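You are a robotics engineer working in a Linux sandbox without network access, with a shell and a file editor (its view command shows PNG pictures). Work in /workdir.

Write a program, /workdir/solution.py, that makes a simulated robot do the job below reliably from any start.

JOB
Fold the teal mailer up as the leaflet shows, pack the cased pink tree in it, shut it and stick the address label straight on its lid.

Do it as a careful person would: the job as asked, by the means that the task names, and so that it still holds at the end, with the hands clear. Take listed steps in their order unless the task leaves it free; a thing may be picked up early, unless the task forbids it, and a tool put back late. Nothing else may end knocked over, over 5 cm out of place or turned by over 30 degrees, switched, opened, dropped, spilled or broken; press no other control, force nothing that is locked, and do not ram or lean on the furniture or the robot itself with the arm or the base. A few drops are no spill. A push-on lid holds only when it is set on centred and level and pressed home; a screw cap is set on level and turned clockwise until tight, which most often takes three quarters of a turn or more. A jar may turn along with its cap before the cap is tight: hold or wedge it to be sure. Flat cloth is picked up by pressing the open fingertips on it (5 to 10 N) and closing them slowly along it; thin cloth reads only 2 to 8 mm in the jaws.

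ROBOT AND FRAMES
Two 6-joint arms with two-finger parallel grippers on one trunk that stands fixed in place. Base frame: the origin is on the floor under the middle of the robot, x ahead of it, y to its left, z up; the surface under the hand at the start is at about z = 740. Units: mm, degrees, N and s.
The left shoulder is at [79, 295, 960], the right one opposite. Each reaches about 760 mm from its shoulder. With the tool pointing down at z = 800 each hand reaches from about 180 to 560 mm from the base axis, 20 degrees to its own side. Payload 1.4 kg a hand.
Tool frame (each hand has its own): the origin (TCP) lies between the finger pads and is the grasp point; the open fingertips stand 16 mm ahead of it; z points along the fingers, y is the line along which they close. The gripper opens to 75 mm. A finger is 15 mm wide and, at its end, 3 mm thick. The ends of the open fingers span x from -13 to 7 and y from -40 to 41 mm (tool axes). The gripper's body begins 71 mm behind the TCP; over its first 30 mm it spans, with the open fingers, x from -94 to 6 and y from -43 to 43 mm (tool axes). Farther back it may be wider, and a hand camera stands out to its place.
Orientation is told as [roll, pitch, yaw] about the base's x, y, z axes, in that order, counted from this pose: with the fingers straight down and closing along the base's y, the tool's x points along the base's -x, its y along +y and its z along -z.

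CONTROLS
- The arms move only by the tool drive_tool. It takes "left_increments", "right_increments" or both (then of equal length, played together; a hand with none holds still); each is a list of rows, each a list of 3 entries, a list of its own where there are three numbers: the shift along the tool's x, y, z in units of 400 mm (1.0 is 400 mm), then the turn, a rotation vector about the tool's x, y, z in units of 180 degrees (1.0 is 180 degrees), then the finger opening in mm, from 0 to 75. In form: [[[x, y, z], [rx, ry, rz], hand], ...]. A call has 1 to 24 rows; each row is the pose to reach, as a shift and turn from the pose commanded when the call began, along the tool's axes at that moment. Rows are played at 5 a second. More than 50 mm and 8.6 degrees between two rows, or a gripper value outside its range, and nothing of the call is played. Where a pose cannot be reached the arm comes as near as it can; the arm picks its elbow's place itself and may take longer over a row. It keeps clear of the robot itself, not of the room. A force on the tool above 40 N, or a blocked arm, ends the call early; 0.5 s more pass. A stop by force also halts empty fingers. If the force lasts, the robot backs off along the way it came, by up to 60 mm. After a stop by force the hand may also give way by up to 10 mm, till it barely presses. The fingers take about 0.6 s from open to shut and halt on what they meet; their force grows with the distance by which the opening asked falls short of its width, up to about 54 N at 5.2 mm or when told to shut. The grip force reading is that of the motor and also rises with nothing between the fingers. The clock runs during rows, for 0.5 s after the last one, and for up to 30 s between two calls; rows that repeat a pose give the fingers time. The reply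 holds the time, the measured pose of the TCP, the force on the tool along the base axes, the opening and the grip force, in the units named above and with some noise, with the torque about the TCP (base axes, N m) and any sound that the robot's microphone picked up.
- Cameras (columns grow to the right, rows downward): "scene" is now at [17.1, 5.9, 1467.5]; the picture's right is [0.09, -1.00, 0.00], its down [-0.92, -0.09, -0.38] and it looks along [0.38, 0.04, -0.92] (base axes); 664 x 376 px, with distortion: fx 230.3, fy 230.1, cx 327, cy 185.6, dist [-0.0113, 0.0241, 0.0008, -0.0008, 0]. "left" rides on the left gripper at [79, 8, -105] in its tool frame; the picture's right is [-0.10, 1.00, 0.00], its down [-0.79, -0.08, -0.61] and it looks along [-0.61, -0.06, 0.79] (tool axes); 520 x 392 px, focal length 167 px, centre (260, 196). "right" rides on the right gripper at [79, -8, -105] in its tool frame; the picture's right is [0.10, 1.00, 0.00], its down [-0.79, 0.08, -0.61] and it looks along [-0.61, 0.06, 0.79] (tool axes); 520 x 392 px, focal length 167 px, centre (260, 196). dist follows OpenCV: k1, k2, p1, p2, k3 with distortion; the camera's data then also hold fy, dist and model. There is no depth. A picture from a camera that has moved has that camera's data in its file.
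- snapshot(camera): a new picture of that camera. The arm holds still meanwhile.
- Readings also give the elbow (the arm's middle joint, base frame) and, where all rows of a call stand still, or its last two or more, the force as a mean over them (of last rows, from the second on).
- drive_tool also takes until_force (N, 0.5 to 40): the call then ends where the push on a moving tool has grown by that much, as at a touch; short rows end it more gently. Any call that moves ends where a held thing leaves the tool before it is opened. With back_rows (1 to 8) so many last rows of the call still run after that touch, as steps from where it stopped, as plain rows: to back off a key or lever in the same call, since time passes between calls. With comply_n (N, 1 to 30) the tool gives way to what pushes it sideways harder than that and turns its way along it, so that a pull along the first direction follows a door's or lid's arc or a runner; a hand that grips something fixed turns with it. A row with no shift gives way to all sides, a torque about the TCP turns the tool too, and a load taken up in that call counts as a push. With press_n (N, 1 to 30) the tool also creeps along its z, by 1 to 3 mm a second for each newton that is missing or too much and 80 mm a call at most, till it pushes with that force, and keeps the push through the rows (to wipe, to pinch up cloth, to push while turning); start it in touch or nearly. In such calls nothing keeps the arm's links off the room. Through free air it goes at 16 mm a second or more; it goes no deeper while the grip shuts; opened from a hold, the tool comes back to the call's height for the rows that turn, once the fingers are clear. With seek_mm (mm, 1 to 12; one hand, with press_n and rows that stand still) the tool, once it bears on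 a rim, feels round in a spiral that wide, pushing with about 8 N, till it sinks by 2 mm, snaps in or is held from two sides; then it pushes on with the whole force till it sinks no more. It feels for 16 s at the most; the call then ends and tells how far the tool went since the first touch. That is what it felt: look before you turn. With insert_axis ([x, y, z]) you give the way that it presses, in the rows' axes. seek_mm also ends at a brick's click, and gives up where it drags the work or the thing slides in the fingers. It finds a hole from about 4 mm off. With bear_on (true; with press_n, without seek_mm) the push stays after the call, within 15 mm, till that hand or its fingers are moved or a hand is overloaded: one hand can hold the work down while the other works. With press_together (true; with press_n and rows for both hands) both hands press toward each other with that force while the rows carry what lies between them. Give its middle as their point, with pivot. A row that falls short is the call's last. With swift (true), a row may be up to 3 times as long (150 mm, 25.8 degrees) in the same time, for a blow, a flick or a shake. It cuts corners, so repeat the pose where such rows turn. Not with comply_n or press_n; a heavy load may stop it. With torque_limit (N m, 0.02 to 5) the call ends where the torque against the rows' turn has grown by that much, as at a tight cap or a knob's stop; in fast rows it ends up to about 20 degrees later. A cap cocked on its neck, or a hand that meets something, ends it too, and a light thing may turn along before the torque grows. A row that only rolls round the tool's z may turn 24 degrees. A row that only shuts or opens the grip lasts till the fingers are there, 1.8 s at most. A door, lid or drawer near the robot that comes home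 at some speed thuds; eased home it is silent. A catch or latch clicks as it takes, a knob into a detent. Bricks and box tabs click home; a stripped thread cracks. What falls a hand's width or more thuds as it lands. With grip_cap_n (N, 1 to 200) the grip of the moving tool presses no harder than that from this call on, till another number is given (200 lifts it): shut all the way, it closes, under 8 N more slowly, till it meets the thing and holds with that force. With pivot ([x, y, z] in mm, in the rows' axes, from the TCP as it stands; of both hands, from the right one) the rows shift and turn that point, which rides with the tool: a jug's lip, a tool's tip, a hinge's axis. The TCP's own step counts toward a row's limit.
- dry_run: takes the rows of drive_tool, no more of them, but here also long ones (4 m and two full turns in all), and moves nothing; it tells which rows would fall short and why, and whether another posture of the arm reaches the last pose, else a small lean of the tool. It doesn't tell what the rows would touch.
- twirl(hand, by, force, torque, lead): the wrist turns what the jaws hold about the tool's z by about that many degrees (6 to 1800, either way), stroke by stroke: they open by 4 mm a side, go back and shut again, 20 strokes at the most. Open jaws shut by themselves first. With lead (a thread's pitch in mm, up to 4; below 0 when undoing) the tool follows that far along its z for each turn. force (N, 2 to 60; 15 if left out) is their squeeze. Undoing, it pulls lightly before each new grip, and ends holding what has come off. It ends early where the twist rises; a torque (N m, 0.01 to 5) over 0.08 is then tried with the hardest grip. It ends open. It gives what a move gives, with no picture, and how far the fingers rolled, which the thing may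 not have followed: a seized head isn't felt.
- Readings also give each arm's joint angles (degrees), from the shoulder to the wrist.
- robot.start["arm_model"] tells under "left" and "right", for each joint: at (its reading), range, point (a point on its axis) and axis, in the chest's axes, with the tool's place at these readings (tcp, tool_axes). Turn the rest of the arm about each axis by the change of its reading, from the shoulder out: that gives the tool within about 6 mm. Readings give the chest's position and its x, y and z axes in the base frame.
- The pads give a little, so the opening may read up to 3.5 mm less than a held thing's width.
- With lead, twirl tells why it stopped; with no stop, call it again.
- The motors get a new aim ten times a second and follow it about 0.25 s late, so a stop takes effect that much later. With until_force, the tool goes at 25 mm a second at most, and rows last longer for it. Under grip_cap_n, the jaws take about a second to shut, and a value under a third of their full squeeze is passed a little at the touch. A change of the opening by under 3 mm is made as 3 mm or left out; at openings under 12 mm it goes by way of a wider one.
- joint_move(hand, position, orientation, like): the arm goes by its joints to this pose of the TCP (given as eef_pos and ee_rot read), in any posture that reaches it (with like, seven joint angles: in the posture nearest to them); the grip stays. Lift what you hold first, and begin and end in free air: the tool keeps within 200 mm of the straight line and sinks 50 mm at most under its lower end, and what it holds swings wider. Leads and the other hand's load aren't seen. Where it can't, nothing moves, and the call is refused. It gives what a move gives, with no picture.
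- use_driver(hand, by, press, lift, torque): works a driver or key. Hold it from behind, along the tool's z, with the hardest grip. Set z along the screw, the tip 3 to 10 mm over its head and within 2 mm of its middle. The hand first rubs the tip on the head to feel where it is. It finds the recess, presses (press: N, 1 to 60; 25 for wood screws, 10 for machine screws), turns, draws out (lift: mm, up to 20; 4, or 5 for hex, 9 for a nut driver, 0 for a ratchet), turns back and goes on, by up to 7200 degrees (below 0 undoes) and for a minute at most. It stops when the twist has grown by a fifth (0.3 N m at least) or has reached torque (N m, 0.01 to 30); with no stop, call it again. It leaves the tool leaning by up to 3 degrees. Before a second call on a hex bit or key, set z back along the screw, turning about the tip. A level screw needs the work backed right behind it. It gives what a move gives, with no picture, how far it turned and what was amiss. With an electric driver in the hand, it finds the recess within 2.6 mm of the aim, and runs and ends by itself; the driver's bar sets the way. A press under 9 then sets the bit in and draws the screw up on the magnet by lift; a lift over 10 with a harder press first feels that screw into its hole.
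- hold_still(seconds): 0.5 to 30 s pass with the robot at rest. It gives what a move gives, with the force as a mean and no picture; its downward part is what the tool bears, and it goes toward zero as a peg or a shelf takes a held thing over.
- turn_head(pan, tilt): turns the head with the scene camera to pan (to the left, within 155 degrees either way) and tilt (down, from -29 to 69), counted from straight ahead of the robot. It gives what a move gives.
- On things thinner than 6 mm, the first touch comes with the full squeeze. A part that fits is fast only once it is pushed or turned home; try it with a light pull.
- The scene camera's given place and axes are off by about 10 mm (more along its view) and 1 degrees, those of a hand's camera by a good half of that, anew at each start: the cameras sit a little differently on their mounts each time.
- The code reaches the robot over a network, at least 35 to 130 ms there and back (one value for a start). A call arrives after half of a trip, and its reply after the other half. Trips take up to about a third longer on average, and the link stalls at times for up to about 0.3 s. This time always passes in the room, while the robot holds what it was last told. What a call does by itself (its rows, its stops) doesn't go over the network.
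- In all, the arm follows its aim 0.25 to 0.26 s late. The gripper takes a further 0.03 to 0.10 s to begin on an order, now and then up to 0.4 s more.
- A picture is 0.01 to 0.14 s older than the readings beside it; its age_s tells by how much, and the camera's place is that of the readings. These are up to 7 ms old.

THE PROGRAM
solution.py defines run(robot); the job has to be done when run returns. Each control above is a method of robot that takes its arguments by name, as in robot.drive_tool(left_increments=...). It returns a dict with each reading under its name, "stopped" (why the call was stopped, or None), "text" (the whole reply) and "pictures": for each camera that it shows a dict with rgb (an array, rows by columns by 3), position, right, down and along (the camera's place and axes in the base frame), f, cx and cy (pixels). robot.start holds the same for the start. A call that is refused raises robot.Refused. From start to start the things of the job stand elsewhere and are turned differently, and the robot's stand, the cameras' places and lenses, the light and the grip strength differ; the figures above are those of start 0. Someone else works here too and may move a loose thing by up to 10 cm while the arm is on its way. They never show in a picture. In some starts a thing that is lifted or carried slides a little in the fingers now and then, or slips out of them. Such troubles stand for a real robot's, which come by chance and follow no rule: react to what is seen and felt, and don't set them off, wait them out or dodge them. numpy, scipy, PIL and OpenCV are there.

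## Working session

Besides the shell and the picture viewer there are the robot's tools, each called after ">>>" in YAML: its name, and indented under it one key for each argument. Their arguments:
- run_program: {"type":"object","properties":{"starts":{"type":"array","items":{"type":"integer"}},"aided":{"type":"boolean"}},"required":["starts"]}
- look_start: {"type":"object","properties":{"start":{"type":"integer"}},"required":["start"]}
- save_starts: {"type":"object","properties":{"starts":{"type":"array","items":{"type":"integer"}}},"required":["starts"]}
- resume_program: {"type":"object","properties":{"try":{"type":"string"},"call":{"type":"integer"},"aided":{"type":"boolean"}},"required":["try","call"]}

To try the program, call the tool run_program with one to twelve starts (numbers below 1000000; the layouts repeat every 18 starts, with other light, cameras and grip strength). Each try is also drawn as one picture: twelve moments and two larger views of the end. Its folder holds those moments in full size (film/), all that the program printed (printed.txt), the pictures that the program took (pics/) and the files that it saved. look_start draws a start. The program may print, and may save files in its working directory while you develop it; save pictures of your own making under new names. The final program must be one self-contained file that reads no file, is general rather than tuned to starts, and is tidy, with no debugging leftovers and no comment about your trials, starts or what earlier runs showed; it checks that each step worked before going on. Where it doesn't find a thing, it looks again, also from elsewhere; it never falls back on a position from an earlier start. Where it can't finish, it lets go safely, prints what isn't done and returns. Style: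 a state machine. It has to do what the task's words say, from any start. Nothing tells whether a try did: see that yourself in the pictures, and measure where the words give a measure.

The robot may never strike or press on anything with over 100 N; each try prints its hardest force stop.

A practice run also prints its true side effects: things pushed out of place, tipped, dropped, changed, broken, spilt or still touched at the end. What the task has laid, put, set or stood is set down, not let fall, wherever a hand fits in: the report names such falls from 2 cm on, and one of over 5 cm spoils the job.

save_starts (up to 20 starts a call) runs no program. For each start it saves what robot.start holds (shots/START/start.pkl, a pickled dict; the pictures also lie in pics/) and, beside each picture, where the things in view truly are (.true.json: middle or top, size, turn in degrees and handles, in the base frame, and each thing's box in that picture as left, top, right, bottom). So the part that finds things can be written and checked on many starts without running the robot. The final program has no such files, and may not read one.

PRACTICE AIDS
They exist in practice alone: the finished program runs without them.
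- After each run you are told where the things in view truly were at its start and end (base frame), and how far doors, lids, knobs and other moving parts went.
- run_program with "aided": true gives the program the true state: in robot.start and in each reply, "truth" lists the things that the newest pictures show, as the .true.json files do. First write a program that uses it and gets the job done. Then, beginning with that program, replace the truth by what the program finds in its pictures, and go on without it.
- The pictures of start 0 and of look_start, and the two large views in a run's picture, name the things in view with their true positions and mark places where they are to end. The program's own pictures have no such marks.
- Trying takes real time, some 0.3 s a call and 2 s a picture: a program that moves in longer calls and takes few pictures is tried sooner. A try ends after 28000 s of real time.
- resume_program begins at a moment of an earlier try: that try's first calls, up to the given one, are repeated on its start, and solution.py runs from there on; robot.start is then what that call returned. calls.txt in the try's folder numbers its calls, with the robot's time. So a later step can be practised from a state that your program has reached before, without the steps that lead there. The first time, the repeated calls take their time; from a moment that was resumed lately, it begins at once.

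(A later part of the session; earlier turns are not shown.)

```bash
cd /workdir; cat src/h_hands.py src/i_case.py src/j_mover.py
```

```text
from contextlib import suppress
from g_paths import *

# ---------------------------------------------------------------------------
# Single actions of the hands
# ---------------------------------------------------------------------------

NOBODY = (np.array([[0, 0, 1e4]]), np.zeros(1))
FOLLOWED = 0.8   # share of a dragging fingertip's way that the card follows


def rest_angle(bend):
    """Where a crease comes to rest after a bend."""
    return max(0.64 * (bend - 10), 0)


def bending(angles):
    """The share of a full bend's moment that a crease takes on its way from the first of these angles."""
    return (np.maximum(angles - angles[0], 0) / (140 - angles[0])) ** 0.7


class Hands(Body):
    def folds(self, side):
        """The crease angles, with that side named left."""
        return self.belief.folds[SAME_SIDE[side]]

    def park(self, hand):
        self.travel(hand, posed((300, 430 * SIDE[hand], 1020), 25 * SIDE[hand], -20))

    def approach(self, plan):
        """Go to the first pose of a plan, and look from there to place the hand exactly."""
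        self.travel(plan.hand, plan.poses[0], plan.path.gaps[0])
        self.look(plan.hand)
        self.arms[plan.hand].contact = plan.contact
        self.settle(plan.hand, plan.poses[0])

    def follow(self, plan, first, last, gap=None, **options):
        gap = plan.path.gaps[first:last] if gap is None else gap
        return self.go(plan.hand, plan.poses[first:last], gap, **options)

    def bear(self, hand, newtons):
        self.go(hand, self.aim(hand), force=pressing(newtons), rest=1)

    def withdraw(self, hand, distance=30):
        self.go(hand, self.aim(hand) @ shift(0, 0, -distance))

    def hold(self, plan):
        self.approach(plan)
        self.follow(plan, 1, 2, pace=8)
        self.bear(plan.hand, plan.path.press)

    def lag(self, hand, direction):
        """How far the tool trails its aim along a direction, and the push that would make up for it."""
        arm = self.arms[hand]
        lag = (apply(self.aim(hand), arm.contact) - apply(self.tool(hand), arm.contact)) @ direction
        lever = levers(hand, arm.q, apply(arm.measured, arm.contact)) @ direction
        return lag, lag / (1e3 * lever ** 2 @ (1 / STIFFNESS + np.radians(FLEX)))

    def strive(self, hand, poses, gaps, pushes, limit=8.0, ways=None):
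        """Follow poses against about these forces along the way; push more or less as the tool trails or leads.
        Returns how far it trails at the end."""
        arm, extra = self.arms[hand], 0.0
        if ways is None:
            ways = unit(np.diff(apply(np.concatenate([[self.aim(hand)], poses]), arm.contact), axis=0))
        steps = list(zip(poses, np.broadcast_to(gaps, len(poses)), np.broadcast_to(pushes, len(poses)), ways))
        for i, (pose, gap, push, way) in enumerate(steps + 3 * steps[-1:]):
            self.go(hand, pose, gap, np.clip(push + extra, -1, limit) * way, pace=10, turn=4, rest=1)
            lag, missing = self.lag(hand, way)
            extra = np.clip(extra + 0.8 * missing, -1 - push, limit - push)
            if i >= len(steps) - 1 and lag < 1.2:
                break
        return lag

    def drag(self, plans, boxes):
        """Slide the mailer through these poses under a fingertip of each hand. The tips slip a little,
        so each part of the way begins with a look."""
        for plan in plans:
            self.hold(plan)
        for i, box in enumerate([*boxes, boxes[-1], boxes[-1]]):
            start, strokes = self.belief.box, {}
            miss = spot(inv(start) @ box)
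            if i >= len(boxes) and norm(miss * (1, 1, 2.5)) < 7:
                break
            tips = np.array([apply(self.tool(plan.hand), TIP) for plan in plans])
            for plan, tip, way in zip(plans, tips, (carry(box @ inv(start), tips) - tips) / FOLLOWED):
                pose = shift(way) @ nudge(vec(0, 0, 0, 0, 0, miss[2]), apply(self.aim(plan.hand), TIP))
                force = plan.path.press * (0.5 * way / max(norm(way), 8) - (0, 0, 1))
                strokes[plan.hand] = Stroke([self.aim(plan.hand), pose @ self.aim(plan.hand)], force=force)
            self.move(strokes, pace=10, turn=3, rest=1)
            moved = tips + FOLLOWED * (np.array([apply(self.tool(plan.hand), TIP) for plan in plans]) - tips)
            turn = wrap(atand(*(moved[1] - moved[0])[1::-1]) - atand(*(tips[1] - tips[0])[1::-1]))
            self.belief.expect_box(shift(moved.mean(0)) @ spin(0, 0, turn) @ shift(-tips.mean(0)) @ start, 4, 2.5)
            if not any(self.look(camera).good for camera in ('scene', *SIDE)):
                break
        for plan in plans:
            self.let_go(plan.hand)
        self.belief.expect_box(None, 2, 1)

    def let_go(self, hand, height=15):
        """Take the push off a fingertip where it is, and lift it."""
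        here = self.tool(hand)
        self.go(hand, [here, shift(0, 0, height) @ here], rest=1)

    def take_card(self, plan):
        """Shut the fingers on the card at a plan's second pose."""
        self.approach(plan)
        self.follow(plan, 1, 2, pace=10, rest=1)
        self.grip(plan.hand, 12, rest=0, grip_cap_n=45)
        self.grip(plan.hand, 0, rest=4)
        if not 1 < self.arms[plan.hand].opening < 9:
            raise Trouble('the fingers have missed the card')

    def release(self, hand, gap=26, distance=40):
        self.go(hand, self.tool(hand))
        self.grip(hand, gap, rest=2, grip_cap_n=200)
        self.withdraw(hand, distance)

    def steer(self, plan, boxes):
        """Slide the mailer through these poses by its front wall."""
        self.take_card(plan)
        hold = inv(self.belief.box) @ self.aim(plan.hand)
        self.go(plan.hand, boxes @ hold, pace=15, turn=4, rest=1)
        self.settle(plan.hand)
        self.belief.expect_box(boxes[-1], 4, 3)
        self.release(plan.hand)

    def pinch(self, plan):
        """Crease a flat panel, so that its edge stands off the table; tells if the edge followed."""
        hand, arm, gaps = plan.hand, self.arms[plan.hand], plan.path.gaps
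        self.approach(plan)
        self.settle(hand, plan.poses[1])
        self.follow(plan, 2, 3)
        self.bear(hand, plan.path.press)
        self.grip(hand, gaps[3], rest=1, grip_cap_n=14)
        inward = unit(apply(plan.poses[2], arm.contact) - apply(plan.poses[2], arm.contact * (1, -1, 1)))
        force = plan.path.press * (0.15 * inward - (0, 0, 1))
        held = False
        with suppress(Slip):
            self.follow(plan, 3, -3, force=force, turn=2.5)
            if arm.opening > gaps[-1] + 0.7:
                self.follow(plan, -3, None, force=force, turn=3, rest=10)
            held = arm.opening > gaps[-1] + 0.7
            self.go(hand, self.tool(hand))
        self.grip(hand, 75, rest=1, grip_cap_n=200)
        self.go(hand, [shift(0, 0, 10) @ self.tool(hand), plan.poses[0]])
        return held

    def roll(self, plan, crease, stiffness=0):
        """Take a panel between the fingers, bend it over, bring it back to its rest and let go.
        The stiffness is the force that a full bend takes at the plan's point of contact."""
        hand, angles = plan.hand, plan.path.folds[:, INDEX[crease]]
        top = angles.argmax() + 1
        self.take_card(plan)
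        if stiffness:
            self.strive(hand, plan.poses[2:top], 0, stiffness * bending(angles[2:top]))
        else:
            self.follow(plan, 2, top, gap=0, force=pressing(2), pace=15, turn=4)
        self.wait(10)
        self.follow(plan, top, -1, gap=0, pace=15, turn=4)
        self.grip(hand, plan.path.gaps[-1], grip_cap_n=200)
        self.follow(plan, -1, None)

    def poke(self, plan, crease, stiffness):
        """Push a panel round with a fingertip, and ease it back."""
        angles = plan.path.folds[:, INDEX[crease]]
        self.approach(plan)
        self.strive(plan.hand, plan.poses[1:], 0, stiffness * bending(angles[1:]), limit=3 * stiffness)
        self.wait(5)
        self.go(plan.hand, plan.poses[angles > rest_angle(angles[-1]) - 15][::-1], pace=10)
        self.withdraw(plan.hand, 35)

    def roll_side(self, plan):
        hand, gaps, poses = plan.hand, plan.path.gaps, plan.poses
        self.approach(plan)
        self.follow(plan, 1, 3, pace=10)
        normals = np.array([frame_of('left inner', folds)[:3, 2] for folds in plan.path.folds]) * (1, SIDE[plan.side], 1)
        normals = normals @ self.belief.box[:3, :3].T
        outward = normals[:, 2] < 0
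        outward[:normals[:, 2].argmin()] = False
        ways = np.where(outward[:, None], (0, 0, -1), normals)
        pushes = 3 * np.where(outward, -normals[:, 2], 1)
        self.grip(hand, 0, rest=0, grip_cap_n=25)
        self.strive(hand, plan.poses[3:-2], gaps[3:-2], pushes[3:-2], 9, ways[3:-2])
from h_hands import *

# ---------------------------------------------------------------------------
# Moving the tree's case
# ---------------------------------------------------------------------------

CASE_BALLS = np.c_[grid((-35, -12, 12, 35), (-10, 10), (18, 24)), np.full(16, 18)]
WORK_CENTRE = np.array([380, 50])


class CaseHandler(Hands):
    def see_tree(self, name):
        view = self.snapshot(name)
        return find_tree(view, self.camera(name, view))

    def case_plan(self, target):
        """The best way to bring the case to a pose, or None."""
        tree, box = self.room.tree, self.belief.box
        path, self.room.tree = case_path(self.belief.folds, inv(box) @ tree, inv(box) @ target), None
        plans = [Plan(self, hand, 'left', path, box, self.balls(OTHER[hand])) for hand in SIDE]
        self.room.tree = tree
        return min((plan for plan in plans if plan.slack > -2), key=lambda plan: plan.cost, default=None)

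    def lay_bys(self):
        """Free places for the case, those farthest from the work first."""
        places = on_table(*grid(np.arange(self.room.edge + 45, 680, 15), np.arange(100, 520, 15), np.arange(0, 180, 15)).T)
        rim = carry(places, np.vstack([outline(54, 30, 20, 5), outline(22, 48, 20, 3)]))
        card = card_distance(self.belief.box @ folded(self.belief.folds), rim).min(0)
        free = np.minimum(self.room.obstacles(rim, tree=False), card - 10).min(1)
        away = norm(rim[..., :2] - WORK_CENTRE).min(1)
        order = np.argsort(-np.minimum(away, 380) - np.minimum(free, 40))
        order = order[(free[order] > 12) & (rim[order, :, 0].min(1) > self.room.edge + 12)]
        holds = places[order, None] @ posed((0, 0, 25), *choices((0, 180), (-30, 0, 30)), at=PAD)
        order = order[joint_margin(self.belief.joints('left', holds)).max(1) > 8]
        return places[order]

    def move_case(self, target):
        """Pick the case up where it is seen to lie, and set it down at a pose."""
        for _ in range(5):
            plan = self.case_plan(target)
            if plan is None:
                raise Trouble('no hand can move the case')
            hand, arm, believed = plan.hand, self.arms[plan.hand], self.room.tree
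            self.travel(hand, plan.poses[0], 75)
            self.settle(hand)
            seen = self.see_tree(hand)
            if seen is None:
                raise Trouble('the case is not where it was')
            self.room.tree = seen
            if norm(spot(inv(believed) @ seen)) < 8:
                break
        poses = plan.poses
        grasp = self.room.tree @ inv(believed) @ poses[1]
        self.go(hand, [grasp @ shift(0, 0, -45), grasp], pace=12, rest=1)
        self.grip(hand, 0, rest=6, grip_cap_n=18)
        if not 45 < arm.opening < 60:
            raise Trouble('the fingers have missed the case')
        self.room.tree, inside = None, inv(poses[2]) @ target
        arm.held = np.c_[carry(inside, CASE_BALLS[:, :3]), CASE_BALLS[:, 3]]
        self.go(hand, shift(0, 0, 20) @ grasp, pace=10)
        self.travel(hand, shift(0, 0, 20) @ poses[2])
        self.settle(hand, shift(0, 0, 8) @ poses[2])
        self.go(hand, poses[2], force=pressing(2), pace=5, rest=1)
        self.go(hand, self.tool(hand))
        self.grip(hand, 66, rest=3, grip_cap_n=200)
        arm.held, self.room.tree = arm.held[:0], target
        self.go(hand, poses[3])
from i_case import *

# ---------------------------------------------------------------------------
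# Bringing the mailer to where the hands can work on it
# ---------------------------------------------------------------------------

SPACING = np.array([20.0, 20.0, 10.0])
LATTICE = (np.arange(240, 521, SPACING[0]), np.arange(-160, 241, SPACING[1]), np.arange(-180, 180, SPACING[2]))
SPOTS = grid(*LATTICE)
BOXES = on_table(*SPOTS.T)
EFFORT = np.array([1, 1, 2.5])   # mm of a fingertip's way for a mm or a degree of the mailer's
DRAG_POINTS = np.array([(0, 115, CARD), (0, -115, CARD), (-25, 0, CARD), (175, 50, CARD), (175, -50, CARD)])


def difference(spots, start):
    d = spots - start
    return vec(d[..., 0], d[..., 1], wrap(d[..., 2]))


def lattice_links():
    """Pairs of neighbouring spots."""
    index = np.arange(len(SPOTS)).reshape([len(axis) for axis in LATTICE])
    pairs = np.vstack([np.c_[index.ravel(), np.roll(index, step, (0, 1, 2)).ravel()]
                       for step in grid(*3 * [(-1, 0, 1)]).astype(int) if step.any()])
    return pairs[(abs(difference(SPOTS[pairs[:, 0]], SPOTS[pairs[:, 1]])) <= SPACING).all(1)]


LINKS = lattice_links()


class Mover(CaseHandler):
    def free_round(self, boxes, folds):
        """How far the mailer at these poses is from other things, or from tipping off the table."""
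        points = apply(folded(folds)[RIM_PANEL[::5]], RIM[::5])
        support = carry(boxes, grid((-25, 25), (-60, 60), [0]))[..., 0].min(-1) - self.room.edge
        things = [self.room.obstacles(carry(part, points)).min(-1) for part in np.array_split(boxes, 1 + len(boxes) // 2000)]
        return np.minimum(np.concatenate(things), support)

    def routes(self):
        """Room round the mailer at each spot, the cost of getting there, and the spot before."""
        free = self.free_round(BOXES, self.belief.folds)
        toll = 1 + 4 * np.exp(-np.maximum(free, -12) / 8) + 1e3 * (free < -8)
        near = norm(difference(SPOTS, spot(self.belief.box)) * EFFORT)
        first = np.flatnonzero(near < near.min() + 20)
        lengths = np.r_[norm(difference(*SPOTS[LINKS.T]) * EFFORT), near[first] + 1]
        sources, targets = np.r_[LINKS[:, 0], 0 * first + len(SPOTS)], np.r_[LINKS[:, 1], first]
        graph = csr_array((lengths * toll[targets], (sources, targets)), 2 * (len(SPOTS) + 1,))
        cost, before = csgraph.dijkstra(graph, indices=len(SPOTS), return_predecessors=True)
        return free, cost[:-1], before

    def route(self, goal, before):
        """Poses from the present one to a spot, smoothed and evenly spaced."""
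        chain = [goal]
        while before[chain[0]] < len(SPOTS):
            chain.insert(0, before[chain[0]])
        spots = np.vstack([spot(self.belief.box), SPOTS[chain]])
        spots[:, 2] = np.unwrap(spots[:, 2], period=360)
        spots[1:-1] = (spots[:-2] + 2 * spots[1:-1] + spots[2:]) / 4
        way = np.r_[0, np.cumsum(norm(np.diff(spots, axis=0) * EFFORT))]
        marks = np.linspace(0, way[-1], int(way[-1] / 35) + 2)
        return on_table(*[np.interp(marks, way, column) for column in spots.T])

    def drag_plans(self, boxes):
        """Plans for a fingertip of each hand on the flat card, well apart, or None."""
        folds, stages = self.belief.folds, np.concatenate([boxes[:1], boxes])
        tips = carry(boxes, DRAG_POINTS)
        flat = (abs(DRAG_POINTS[:, 0]) < 59) | (self.belief.fold('back') < 4)
        usable = np.flatnonzero(flat & (tips[..., 0].min(0) > self.room.edge + 15))
        awkward = abs(tips[..., 0] - 400).max(0)
        pairs = [(a, b) for a in usable for b in usable if (tips[:, a, 1] - tips[:, b, 1]).min() > 50]
        pairs.sort(key=lambda p: awkward[list(p)].sum() - 1.5 * norm(DRAG_POINTS[p[0]] - DRAG_POINTS[p[1]]))
        for pair in pairs[:4]:
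            plans, others = [], NOBODY
            for hand, point in zip(SIDE, DRAG_POINTS[list(pair)]):
                path = hold_path(folds, [point], ('bottom', 'lid', 'left outer', 'right outer'), 7, 42, len(boxes))
                plans.append(Plan(self, hand, 'left', path, stages, others))
                if plans[-1].slack < 0:
                    break
                others = plans[-1].balls()
            else:
                return plans

    def steer_plan(self, boxes):
        plans = [Plan(self, hand, hand, handle_path(self.folds(hand), len(boxes)), np.concatenate([boxes[:1], boxes]),
                      self.balls(OTHER[hand])) for hand in SIDE]
        return min((plan for plan in plans if plan.slack >= 0), key=lambda plan: plan.cost, default=None)

    def advance(self, boxes):
        """Move the mailer along as much of a route as the hands can follow in one go; tells if that was all of it."""
        upright = self.belief.fold('front') > 60
        for count in range(min(len(boxes), 12 if upright else 5), 1, -1):
            plans = (self.steer_plan if upright else self.drag_plans)(boxes[:count])
            if plans:
                (self.steer if upright else self.drag)(plans, boxes[1:count])
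                return count == len(boxes)
        raise Trouble('no hand can move the mailer')

    def holder(self, plan):
        """A plan for the other hand to hold the mailer down meanwhile: on a side that lies flat or is locked,
        or on the bottom."""
        folds, points = self.belief.folds, [(0, -50, CARD), (0, 50, CARD)]
        for side, s in SIDE.items():
            if np.ptp(plan.path.folds[:, SAME_SIDE[plan.side][INDEX[f'{side} inner']]]) == 0:
                if self.belief.fold(f'{side} outer') < 8:
                    points += [(-20, 115 * s, CARD), (20, 115 * s, CARD), (0, 135 * s, CARD)]
                elif self.belief.fold(f'{side} inner') > 80:
                    points += [(x, 84.7 * s, WALL) for x in (-30, 0)]
        touching = ['bottom'] + [f'{side} {part}' for side in SIDE for part in ('outer', 'top', 'inner')]
        path = hold_path(folds, points, touching, passing=plan.path.folds[1::2, SAME_SIDE[plan.side]])
        others = [np.concatenate(part) for part in zip(*plan.balls()[::2])]
        return Plan(self, OTHER[plan.hand], 'left', path, self.belief.box, tuple(others))
```

```bash
cd /workdir; cat dev/h.py dev/ex.py dev/x9.py dev/x8.py dev/x7.py dev/x6.py dev/x10.py; cat src/d_belief.py
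```

```text
"development harness: logging, checkpoints, truth"
import sys,pickle,os,time,glob,copy; sys.path[:0]=['/workdir/src','/workdir/dev']
from e_body import *
import e_body
np.set_printoptions(precision=1,suppress=True,linewidth=220)
class Logged:
    def __init__(s,robot,n=0): s.r=robot; s.n=n; s.start=robot.start; s.Refused=robot.Refused; s.truth={}; s.last=robot.start; s.note(robot.start); s.t0=time.time(); s.fresh=[]
    def note(s,r):
        s.fresh=[t['name'] for t in r.get('truth',[])]
        for t in r.get('truth',[]): s.truth[t['name']]=t
    def __getattr__(s,k):
        f=getattr(s.r,k)
        def g(**a):
            s.n+=1; r=f(**a); s.note(r)
            if 'time_s' in r: s.last=r
            for l in r['text'].split('\n'):
                if any(w in l for w in('reach','sound','heard','click','thud')): print('  !!',s.n,l[:200])
            if r.get('stopped'): print('  STOP',s.n,r['stopped'])
            return r
        return g
def short(n): return n.replace('teal mailer ','').replace('left ','L').replace('right ','R').replace(' wall','').replace('wall ','').replace(' flap','').replace('lid wing','wing').replace('front ear','fear').replace('back ear','bear')
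def tr(b,tag=''):
    R=b.robot; T=R.truth; B=b.belief
    est={short(p.name):a for p,a in zip(PANELS,B.folds)}
    tru={short(n):(t['now'],n in R.fresh) for n,t in T.items() if 'now' in t}
    if ONLY: print(R.n,tag,'|',*[f"{n} {tru[n][0]:.0f}" for n in ONLY if n in tru],T.get('teal mailer',{}).get('tilt')); return
    s=' '.join(f"{n} {tru[n][0]:.0f}/{a:.0f}" if tru.get(n,(0,0))[1] else f"{n} ?/{a:.0f}" for n,a in est.items() if max(abs(tru[n][0]) if tru.get(n,(0,0))[1] else 0,abs(a))>2.5)
    m=T.get('teal mailer') if 'teal mailer' in R.fresh else None
    print(R.n,tag,'|',s,'|',(f"box {m['centre']} {wrap(m['yaw']+90):.0f} tilt {m['tilt']}" if m else ''),'est',spot(B.box))
def tip(b,h,tag='',at=TIP):
    M=inv(b.belief.box)@b.tool(h); A=inv(b.belief.box)@b.aim(h); r=b.robot.last
    print(b.robot.n,tag,h[0],'tip',apply(M,at),'err',apply(M,at)-apply(A,at),'F',np.array(r.get(h+'_mean force',r[h+'_ft_force'])),'gap',r[h+'_finger_gap'],r[h+'_grasp_force'])
def draw(view,fit,z=1):
    im=cv2.resize(view.rgb[...,::-1].clip(0,255).astype(np.uint8),None,fx=z,fy=z,interpolation=cv2.INTER_CUBIC)
    if fit.rims:
        for u,g in zip(fit.rims.pixels,fit.agrees): cv2.circle(im,tuple(int(v) for v in (u+.5)*z),1 if z>1 else 0,(0,255,255) if g else (0,0,255),-1)
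    return im
_look=Body.look
def look(s,name,view=None,guesses=()):
    R=s.robot
    if not isinstance(R,Logged): return _look(s,name,view,guesses)
    view=view or s.snapshot(name)
    if getattr(R.r,'mock',0) is True: return NoFit()
    s.robot=None; pickle.dump((s,name,view,R.truth,R.fresh),open(f'fit{R.n:03d}.pkl','wb')); s.robot=R
    f=_look(s,name,view,guesses)
    cv2.imwrite(f'fit{R.n:03d}_{name}.jpg',draw(view,f,2))
    if VERB[0] or f.share<.6: print('   fit',R.n,name,f'{f.share:.2f}',f.agrees.sum())
    if VERB[0]: tr(s)
    return f
VERB=[1]
Body.look=look
def mark(b,tag=''):
    if getattr(b.robot.r,'mock',0) is True: return
    R=b.robot; b.robot=None; pickle.dump(b,open(f'ck{R.n}.pkl','wb')); b.robot=R; print('## mark',R.n,tag,f"t={R.last.get('time_s',0):.0f} real={time.time()-R.t0:.0f}")
def load(robot,run,n):
    f=glob.glob(f'/workdir/runs/{run}*/ck{n}.pkl')+glob.glob(f'/workdir/runs/{run}*/fit{n:03d}.pkl'); b=pickle.load(open(f[0],'rb'))
    if isinstance(b,tuple): b=b[0]
    b.robot=Logged(robot,n); return b
Arm.contact=TIP
class Refused(Exception): pass
class Mock:
    "perfectly tracking robot without pictures"
    Refused=Refused; mock=True; case=False
    def __init__(s): s.start=pickle.load(open('/workdir/shots/8/start.pkl','rb')); s.t=0; s.rows=[]; s.b=None; s.cmd={h:Arm(h,s.start).command for h in SIDE}; s.gap={h:75 for h in SIDE}
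    def reply(s):
        r={'time_s':s.t,'stopped':None,'text':''}
        for h in SIDE:
            M=s.cmd[h]
            if s.b and norm(s.b.arms[h].force)>0: M=forward(h,s.b.arms[h].goal)
            r.update({h+'_eef_pos':M[:3,3],h+'_ee_rot':Rotation.from_matrix((M@DOWN)[:3,:3]).as_euler('xyz',degrees=True),h+'_finger_gap':max(s.gap[h],50 if s.case else 2.2),h+'_ft_force':[0,0,0],h+'_grasp_force':0})
        return r
    def hold_still(s,seconds): s.t+=seconds; return s.reply()
    def turn_head(s,**k): return s.reply()
    def snapshot(s,camera):
        p=dict(s.start['pictures'][camera])
        if camera in SIDE:
            C=s.cmd[camera]@Arm(camera,s.start).given_mount; p.update(position=C[:3,3],right=C[:3,0],down=C[:3,1],along=C[:3,2])
        return {'pictures':{camera:p},'text':''}
    def drive_tool(s,**k):
        if 'grip_cap_n' in k: s.case=k['grip_cap_n']==18
        for h in SIDE:
            R=k.get(h+'_increments')
            if not R: continue
            assert len(R)<=24
            M=np.array([s.cmd[h]@shift(np.array(r[0])*400)@spin(np.array(r[1])*180) for r in R]); q=inverse(h,M)
            c,rad=arm_balls(h,q,np.array([r[2] for r in R])); d=((c@PLATE[:,:3].T+PLATE[:,3]).max(-1)-rad).min()
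            if s.b:
                cl=s.b.clearance(h,s.b.arms[h].goal,R[-1][2])
                if cl[1]<-2 or cl[3]<-8: print('  MOCK clear',h,cl)
            if joint_margin(q).min()<1.5 or d<3: print('  MOCK limit',h,joint_margin(q).min().round(1),'plate',d.round(1),q[joint_margin(q).argmin()])
            s.cmd[h]=M[-1]; s.gap[h]=R[-1][2]
        s.t+=.2*len(R or k.get('left_increments'))+.5; return s.reply()
class NoFit:
    share=1.;good=True;agrees=np.ones(99,bool);rims=None;change=np.zeros(23);gain=np.zeros((59,23));prior=spread=np.eye(23)
    def support(s,n): return 50,50
_load=load
def load(robot,run,n):
    b=_load(robot,run,n)
    if getattr(robot,'mock',0) is True: robot.b=b; robot.cmd={h:b.arms[h].command for h in SIDE}
    return b
def sol(mod): open('/workdir/solution.py','w').write(f"import sys; sys.path.insert(0,'/workdir/dev')\nfrom {mod} import run\n")
def upgrade(b,cls): b.__class__=cls; return b
def snap(b,tag=''): b.snapshot('scene'); tr(b,tag)
ONLY=[]
from h import *
from g_paths import *
BN=['fing']*FINGERS+['body']*16+['motor']+['wrist']*3+['brack']*4+['cam']+['upper']*5+['fore']*5+['link']*3
def why(b,hand,p,box,others,ways=None,side=None):
    side=side or hand; passing=[f[SAME_SIDE[side]] for f in p.passing]
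    q=b.belief.joints(hand,box@MIRROR[side]@p.poses@MIRROR[side])
    for w in ([None] if p.free else range(q.shape[1]) if ways is None else ways):
        out=[]
        for i in range(len(q)):
            qq=q[i,ways[i] if p.free else w]; m=np.minimum(qq-Q_MIN,Q_MAX-qq); m[2]=min(m[2],(qq[2]-FOREARM_RISE-12)/2)
            c,r=b.belief.balls(hand,qq,p.gaps[i]); card=card_distance(box@folded(p.folds[i][SAME_SIDE[side]]),c); card[SAME_SIDE[side][[INDEX[n] for n in p.touching]],:FINGERS]=99
            for st in passing: card=np.minimum(card,card_distance(box@folded(st),c))
            sp=np.stack([card.min(0),*b.distances(c,others)])-r-ROOM_NEEDED; k,j=np.unravel_index(sp.argmin(),sp.shape)
            if m.min()<4: out.append(f'{i}:J{m.argmin()+1}={qq[m.argmin()]:.0f}')
            elif sp.min()<0: out.append(f"{i}:{BN[j]}-{[short(PANELS[card[:,j].argmin()].name),'room','plate','other'][k]}{sp.min():.0f}")
        print('  way',w,*out)
def ypr(M):
    R=(M@DOWN)[...,:3,:3]; return Rotation.from_matrix(R).as_euler('ZXY',degrees=True)[...,[0,2,1]]
def wrench(b,h,point):
    "force and moment that the tool exerts at a point, from the joints' deflection"
    a=b.arms[h]; L=levers(h,a.q,apply(forward(h,a.q),point)); L2=[levers(h,a.q,apply(forward(h,a.q),point)+1000*e)-L for e in np.eye(3)]
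    ax=np.stack([L2[1][:,2],L2[2][:,0],L2[0][:,1]],1)
    return np.linalg.solve(np.c_[L,ax],a.load)
def st(b,h,tag='',at=None):
    at=b.arms[h].contact if at is None else at; I=inv(b.belief.box); M=I@b.tool(h); A=I@b.aim(h); w=wrench(b,h,at); R=I[:3,:3]
    print(b.robot.n,tag,h[0],apply(M,at),'err',apply(M,at)-apply(A,at),rotvec(M@inv(A)),'F',R@w[:3],'M',(R@w[3:]*100).round(),'gap',b.arms[h].opening,b.robot.last[h+'_grasp_force'])
def plan(b,h,p,box=None,others=None,side=None):
    box=b.belief.box if box is None else box; others=others or b.balls(OTHER[h])
    pl=Plan(b,h,side or h,p,box,others); print('plan',h,side or '',f'slack {pl.slack:.1f} cost {pl.cost:.1f}',ypr(pl.local[[1,-1]]).round().tolist() if pl.cost<1e6 else '')
    if pl.slack<0 and np.ndim(box)==2: why(b,h,p,box,others,(pl.ways if p.free else pl.ways[:1]) if pl.cost<1e6 else [0],side)
    return pl
from j_mover import *
def drag(b,W):
    S=spot(b.belief.box); t=np.linspace(0,1,2+int(norm((np.array(W)-S)*(1,1,2.2))/35))[:,None]; B=on_table(*(S+t*(np.array(W)-S)).T); BB=np.r_[B[:1],B]
    P=[]; o=NOBODY
    for h in SIDE:
        P.append(plan(b,h,hold_path(b.folds(h),[(0,115,CARD)],('left outer','left top'),7,35,len(B)),BB,o)); o=P[0].balls()
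    b.drag(P,B[1:]); snap(b,'dragged')
    for h in SIDE: b.park(h)
    b.look('scene'); tr(b)
def holder(b,h,p,pts=((-20,115,CARD),(20,115,CARD),(0,135,CARD)),touch=('left outer','left top')):
    o=OTHER[h]; pl=plan(b,h,p,others=NOBODY)
    balls=tuple(np.concatenate(x) for x in zip(*pl.balls()[::2]))
    return pl,plan(b,o,hold_path(b.folds(o),pts,touch,passing=[f[SAME_SIDE['right']] for f in p.folds[1::2]]),others=balls)
_lag=Hands.lag
def lag(s,h,d):
    r=_lag(s,h,d)
    if VERB[0]>1 and not getattr(s.robot.r,'mock',0) is True: [s.snapshot(c) for c in CAMS]; s.robot.fresh=list(s.robot.truth) if len(CAMS)>1 else s.robot.fresh; tr(s,f'lag {r[0]:.1f} push {norm(s.arms[h].force):.1f} gap {s.arms[h].opening} tip {apply(inv(s.belief.box)@s.tool(h),TIP)}')
    return r
Hands.lag=lag
def after(b,h,slide=3,**folds):
    for n,(a,s) in folds.items(): b.belief.expect_fold(n.replace('_',' '),a,s)
    b.belief.expect_box(None,slide,slide*.6)
    for k in h.split(): b.park(k)
    b.look('scene'); tr(b)
_play=Body.play
WATCH=[]
def play(s,tracks,*a,**k):
    r=_play(s,tracks,*a,**k)
    if WATCH and not getattr(s.robot.r,'mock',0) is True:
        for h in tracks: st(s,h)
        for c in WATCH:
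            if c in ('scene',*SIDE): s.snapshot(c); tr(s) if c==WATCH[-1] and VERB[0]>1 else 0
    return r
Body.play=play

_pi=Path.__init__
def pi(s,stages,touching=(),*a,**k): _pi(s,stages,touching,*a,**k); s.touching=touching
Path.__init__=pi
Arm.held=np.zeros((0,4))
def old(robot,run,n,cls=None):
    b=upgrade(load(robot,run,n),cls or Mover)
    if getattr(b,'room',None) is None:
        _,name,v,_,_=pickle.load(open(sorted(glob.glob(f'/workdir/runs/{run}*/fit*_scene.jpg'))[-1].replace('_scene.jpg','.pkl'),'rb')); b.room=Room(v,b.camera(name,v))
    if mock(b): b.see_tree=lambda n:b.room.tree
    return b
def mock(b): return getattr(b.robot.r,'mock',0) is True
def steer(b,W,hands=SIDE):
    S=spot(b.belief.box); t=np.linspace(0,1,2+int(norm((np.array(W)-S)*(1,1,2.2))/35))[:,None]; B=on_table(*(S+t*(np.array(W)-S)).T)
    pl=min((plan(b,h,handle_path(b.folds(h),len(B)),np.r_[B[:1],B]) for h in hands),key=lambda p:p.cost)
    b.steer(pl,B[1:]); after(b,pl.hand,1)
def where(b,steps,top=6,folds=None):
    "steps: list of (name, [(hand,side,path)...]); progressive filter"
    t=time.time(); free,cost,before=b.routes(); k=np.flatnonzero((free>8)&(cost<5e3)&(abs(SPOTS[:,2])<=50)); L=np.full(len(k),99.)
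    for name,opts in steps:
        l=np.max([p.leeway(b,h,s,BOXES[k]) for h,s,p in opts],0); print(name,(l>0).sum(),'of',len(k),f'{time.time()-t:.0f}s',SPOTS[k[l>0]].min(0,initial=999),SPOTS[k[l>0]].max(0,initial=-999))
        if not (l>0).any(): break
        k,L=k[l>0],np.minimum(L,l)[l>0]
    o=np.argsort(cost[k]/40-np.minimum(L,10))[:top]; print(np.c_[SPOTS[k[o]],L[o],cost[k[o]]].round().tolist())
    return k[o],before
def opts(b,f,sides=SIDE,folds=None,hands=SIDE):
    F=b.belief.folds if folds is None else folds; out=[]
    for s in sides:
        p=f(F[SAME_SIDE[s]]); out+=[(h,s,p) for h in hands]
    return out
def best(b,O):
    P=[Plan(b,h,s,p,b.belief.box,NOBODY) for h,s,p in O]; pl=min(P,key=lambda p:p.cost+1e3*(p.slack<0)); print('BEST',pl.hand,pl.side,[round(p.slack) for p in P],f'{pl.cost:.1f}',ypr(pl.local[[1,-1]]).round().tolist()); return pl
def holder2(b,pl,pts=((-20,115,CARD),(20,115,CARD),(0,135,CARD),(0,60,CARD)),touch=('left outer','left top','bottom')):
    o=OTHER[pl.hand]; p=pl.path; F=[f[SAME_SIDE[pl.side]][SAME_SIDE[o]] for f in p.folds[1::2]]
    balls=tuple(np.concatenate(x) for x in zip(*pl.balls()[::2]))
    return plan(b,o,hold_path(b.folds(o),pts,touch,passing=F),others=balls)
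def holder2(b,pl):
    t=time.time(); ho=b.holder(pl); print('holder',ho.hand,f'{ho.slack:.1f} {ho.cost:.1f}',apply(ho.local[1],TIP),ypr(ho.local[1]).round(),f'{time.time()-t:.1f}s'); return ho
CAMS=['scene']
from ex import *
def run(robot):
    b=old(robot,'058',571); VERB[0]=0; B=b.belief; CAMS[:]=['scene','right']; ONLY[:]='front back Lfear Lbear Louter Ltop Linner'.split(); h='left'; o='right'; D=np.array([0,0,-1.])
    for w in ('front','back'):
        pl=plan(b,h,wall_poke(b.folds(h),w)); b.approach(pl); VERB[0]=2
        b.strive(h,pl.poses[1:],0,[0,2],4); b.wait(20); b.go(h,pl.poses[0]); b.lag(h,D); VERB[0]=0; B.expect_fold(w,81,3)
    mark(b,'nudged')
    pl=plan(b,h,side_close(b.folds(h))); gaps=pl.path.gaps; inw=-B.box[:3,1]
    b.approach(pl); b.follow(pl,1,3,pace=10); VERB[0]=2
    a=pl.path.folds[:,INDEX['left outer']]; T=sind(a)[:,None]*inw-cosd(a)[:,None]*D
    b.arms[h].contact=finger_corner(1,75)
    b.strive(h,pl.poses[3:7],75,1.8,4,T[3:7]); b.grip(h,75,rest=0,grip_cap_n=25)
    b.follow(pl,7,10,force=1.5*inw,pace=8,turn=4,rest=2); b.lag(h,D); mark(b,'over')
    extra=0
    for i,f in zip(range(10,len(gaps)),(1,2,2,1.5,1,1)):
        for k in range(4):
            b.follow(pl,i,i+1,gap=gaps[i-1] if k==0 and i>11 else gaps[i],force=.8*inw+(f+extra)*D,pace=8,turn=4,rest=2); lag,miss=b.lag(h,D); extra=np.clip(extra+.8*miss,-f,8)
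            if lag<3 and (k or i<=11): break
    mark(b,'closed')
    b.grip(h,0,rest=8); b.lag(h,D); b.wait(5); b.lag(h,D)
    mark(b,'end')
from ex import *
def run(robot):
    b=old(robot,'050',277); VERB[0]=0; B=b.belief
    steer(b,(380,-60,20))
    pl=best(b,opts(b,lambda f:back_roll(f,140)))
    ho=holder2(b,pl); b.hold(ho); b.roll(pl,'back',3.4); b.let_go(ho.hand)
    after(b,'left right',3,back=(80,8),lid=(3,5),left_wing=(5,8)); mark(b,'back')
    steer(b,(380,60,0)); mark(b,'steered'); VERB[0]=2
    for w in ('back','front'):
        pl=best(b,opts(b,lambda f:ear_poke(f,w),['left'])); ho=holder2(b,pl)
        b.hold(ho); b.poke(pl,f'left {w} ear',1.8); b.let_go(ho.hand)
        after(b,'left right',2,**{f'left_{w}_ear':(80,10)}); mark(b,w)
from ex import *
def run(robot):
    b=old(robot,'047',212); VERB[0]=0; B=b.belief; h='left'
    print(spot(b.room.tree),spot(b.room.feeder),spot(b.room.leaflet),b.room.edge)
    for P in b.lay_bys()[::5]:
        print('try',spot(P))
        if b.case_plan(P): break
    b.move_case(P); b.park('left'); snap(b); print(b.robot.truth.get('cased pink tree')); mark(b,'parked')
    VERB[0]=2
    for last in (138,125,110,95,80):
        p=back_roll(b.folds(h),last)
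        if Plan(b,h,h,p,B.box,NOBODY).slack>=0: break
    print('last',last)
    pl,ho=holder(b,h,p)
    b.hold(ho); b.roll(pl,lever=58); b.let_go(ho.hand)
    after(b,'left right',4,back=(rest_angle(last),8),lid=(3,5),left_wing=(5,8)); mark(b,'back')
from ex import *
import json
def truth_of(robot):
    T={t['name']:t for t in robot.start['truth']}
    return T
def keep(b,name,tag):
    v=b.snapshot(name); R=b.robot; b.robot=None; pickle.dump((b,name,v,R.truth,R.fresh),open(f'{tag}.pkl','wb')); b.robot=R; return v
def run(robot):
    b=Hands(Logged(robot)); VERB[0]=0; T=b.robot.truth
    for h,s in SIDE.items():
        b.travel(h,posed((420,250*s,1020),pitch=-45)); shots=[]
        for g in (0,40,75):
            b.grip(h,g); shots.append((b.snapshot(h),b.arms[h].opening))
        b.arms[h].mount,sh=fit_mount(b.arms[h].given_mount,shots)
        if sh<.8: print('mount',sh)
        b.park(h)
    v=keep(b,'scene','scene0'); sc,W=find_blank(v,v.given,lambda p:p[:,0]<185); b.belief.expect_box(W); b.look('scene',v)
    c=apply(b.belief.box,(30,0,0))
    for h,s in SIDE.items():
        for x,y,z,yaw,pitch,roll in ((20,60,150,-20,-10,0),(-20,60,110,-80,-15,20),(0,30,100,-80,-15,-25),(20,40,90,30,-10,-20),(30,0,80,-20,-30,25),(-40,90,90,-120,0,0)):
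            M=posed(c+(x,s*y,z),s*yaw,pitch,s*roll)
            q=b.belief.joints(h,M)
            if joint_margin(q)<5 or b.clearance(h,q,75).min()<10: continue
            b.travel(h,M); b.look(h)
        b.park(h)
    keep(b,'scene','scene1'); mark(b)
    for h,n,dy in (('left','cased pink tree',0),('right','address label',90)):
        t=T[n]; P=np.array(t['centre'])
        for k,z in enumerate((150,75)):
            M=np.array([posed(P+(0,0,z),t['yaw']+dy+f,p,r) for f in (0,180) for p in (0,-15,15,-30,30,-45) for r in (0,-15,15,-30,30)])
            q=b.belief.joints(h,M); ok=(joint_margin(q)>5)&(b.clearance(h,q,75).min(-1)>8)
            if not ok.any(): print('none',n,z); continue
            b.travel(h,M[np.argmax(ok*(2-M[:,2,2]))]); keep(b,h,f'{h}{k}')
        b.park(h)
from ex import *
def run(robot):
    b=old(robot,'025',39); VERB[0]=0; B=b.belief; ONLY[:]='Louter Ltop Linner Router Rtop Rinner'.split()
    for h in ('left','right','left'):
        pl=best(b,opts(b,side_pinch,[h],None,[h])); print(b.pinch(pl)); b.snapshot(h); tr(b)
        B.expect_fold(f'{h} top',18,8); B.expect_fold(f'{h} inner',5,8); B.expect_box(None,2,1); b.look(h); b.park(h); b.look('scene'); print(B.folds)
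from c_sight import *

# ---------------------------------------------------------------------------
# What is believed about the arms, the cameras and the mailer: one Kalman filter
# ---------------------------------------------------------------------------

PLATE = np.array([(1, 0, 0, -165), (-1, 0, 0, -80), (0, 1, 0, -410), (0, -1, 0, -410), (0, 0, 1, -852),
                  (0, 0, -1, 785)], float)   # the plate that carries both arms


class Belief:
    JOINTS = {'left': slice(0, 6), 'right': slice(6, 12)}
    SEAT = {'left': slice(12, 18), 'right': slice(18, 24)}
    STAND, SCENE, BOX, FOLDS = slice(24, 30), slice(30, 36), slice(36, 42), slice(42, 42 + len(PANELS))

    def __init__(self):
        sigma = np.r_[2 * [1.5, 1.5, 1.5, 2, 2, 2], 2 * [1.5, 1.5, 1.5, 0.3, 0.3, 0.3], 5, 5, 5, 0.5, 0.7, 0.5,
                      10, 10, 14, 1, 1, 1, 20, 20, 0.1, 0.03, 0.03, 4, np.full(len(PANELS), 0.2)]
        self.x, self.P = np.zeros(len(sigma)), np.diag(sigma ** 2)
        self.x[self.STAND][4] = -0.6
        self.anchor = on_table(0, 0, 0)

    def seat(self, hand, x):
        return nudge(x[..., self.STAND], (60, 0, 960)) @ nudge(x[..., self.SEAT[hand]], shoulder(hand))

    def links_at(self, hand, q, load, x=None):
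        """The angles that the links truly have at the readings q."""
        x = self.x if x is None else x
        return q + x[..., self.JOINTS[hand]] - FLEX * (weight_torque(hand, q) + load)

    def tool(self, hand, q, load=0, x=None):
        x = self.x if x is None else x
        return self.seat(hand, x) @ forward(hand, self.links_at(hand, q, load, x))

    def joints(self, hand, M):
        """The readings at which the unloaded tool truly has the pose M."""
        q = inverse(hand, inv(self.seat(hand, self.x)) @ M) - self.x[self.JOINTS[hand]]
        return q + FLEX * weight_torque(hand, q)

    def balls(self, hand, q, gap, load=0):
        centres, radii = arm_balls(hand, self.links_at(hand, q, load), gap)
        return apply(self.seat(hand, self.x), centres), radii

    def scene(self, given, x=None):
        return given @ nudge((self.x if x is None else x)[..., self.SCENE])

    def box_at(self, x):
        return self.anchor @ nudge(x[..., self.BOX])

    @property
    def box(self):
        return self.box_at(self.x)

    @property
    def folds(self):
        return self.x[self.FOLDS]

    def fold(self, name):
        return self.folds[INDEX[name]]

    def reset(self, index, value, sigma):
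        self.x[index], self.P[index, :], self.P[:, index] = value, 0, 0
        self.P[index, index] = np.square(sigma)

    def expect_fold(self, name, angle, sigma):
        self.reset(self.FOLDS.start + INDEX[name], angle, sigma)

    def doubt(self, scale=1.0):
        """Creases that have been bent creep, and the mailer is easily nudged."""
        bent = np.minimum(abs(self.folds), 50)
        bent[INDEX['lid']] = bent[INDEX['back']] / 2
        index = np.r_[self.BOX, self.FOLDS]
        self.P[index, index] += np.square(scale * np.r_[0.15, 0.15, 0, 0, 0, 0.1, 0.1 + bent / 35])

    def expect_box(self, pose=None, slide=0.0, turn=0.0, tilt=0.05):
        """The mailer may have moved on the table, to about this pose."""
        self.anchor = on_table(*spot(self.box if pose is None else pose))
        index = self.BOX.start + np.arange(6)
        self.x[index] = 0
        self.P[index, index] += np.square([slide, slide, 0, 0, 0, turn])
        self.reset(index[2:5], 0, [0.1 + tilt, tilt, tilt])

    def fit(self, view, camera_at, balls, riding, noise):
        """Fit the mailer to a picture. camera_at(x) is the camera's pose for states x;
        balls hide things, and those marked riding move with the camera."""
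        states = self.x + 1e-3 * np.vstack([0 * self.x, np.eye(len(self.x))])
        cameras = inv(self.box_at(states)) @ camera_at(states)
        about = apply(cameras[0], (0, 0, 120))
        moves = cameras[1:] @ inv(cameras[0])
        H = np.c_[1e3 * (apply(moves, about) - about), 1e3 * rotvec(moves), np.eye(len(self.x))[:, self.FOLDS]].T
        prior = H @ self.P @ H.T + np.diag(np.r_[noise, np.full(len(PANELS), 0.2)] ** 2)
        centres = apply(inv(self.box), balls[0])

        def hiders(moved):
            return np.where(riding[:, None], apply(moved, centres), centres), balls[1]

        fit = Fit(view, cameras[0], self.folds, prior, about, hiders)
        fit.gain, fit.prior = self.P @ H.T @ inv(prior), prior
        return fit

    def accept(self, fit):
        self.x = self.x + fit.gain @ fit.change
        self.P = self.P - fit.gain @ (fit.prior - fit.spread) @ fit.gain.T
```

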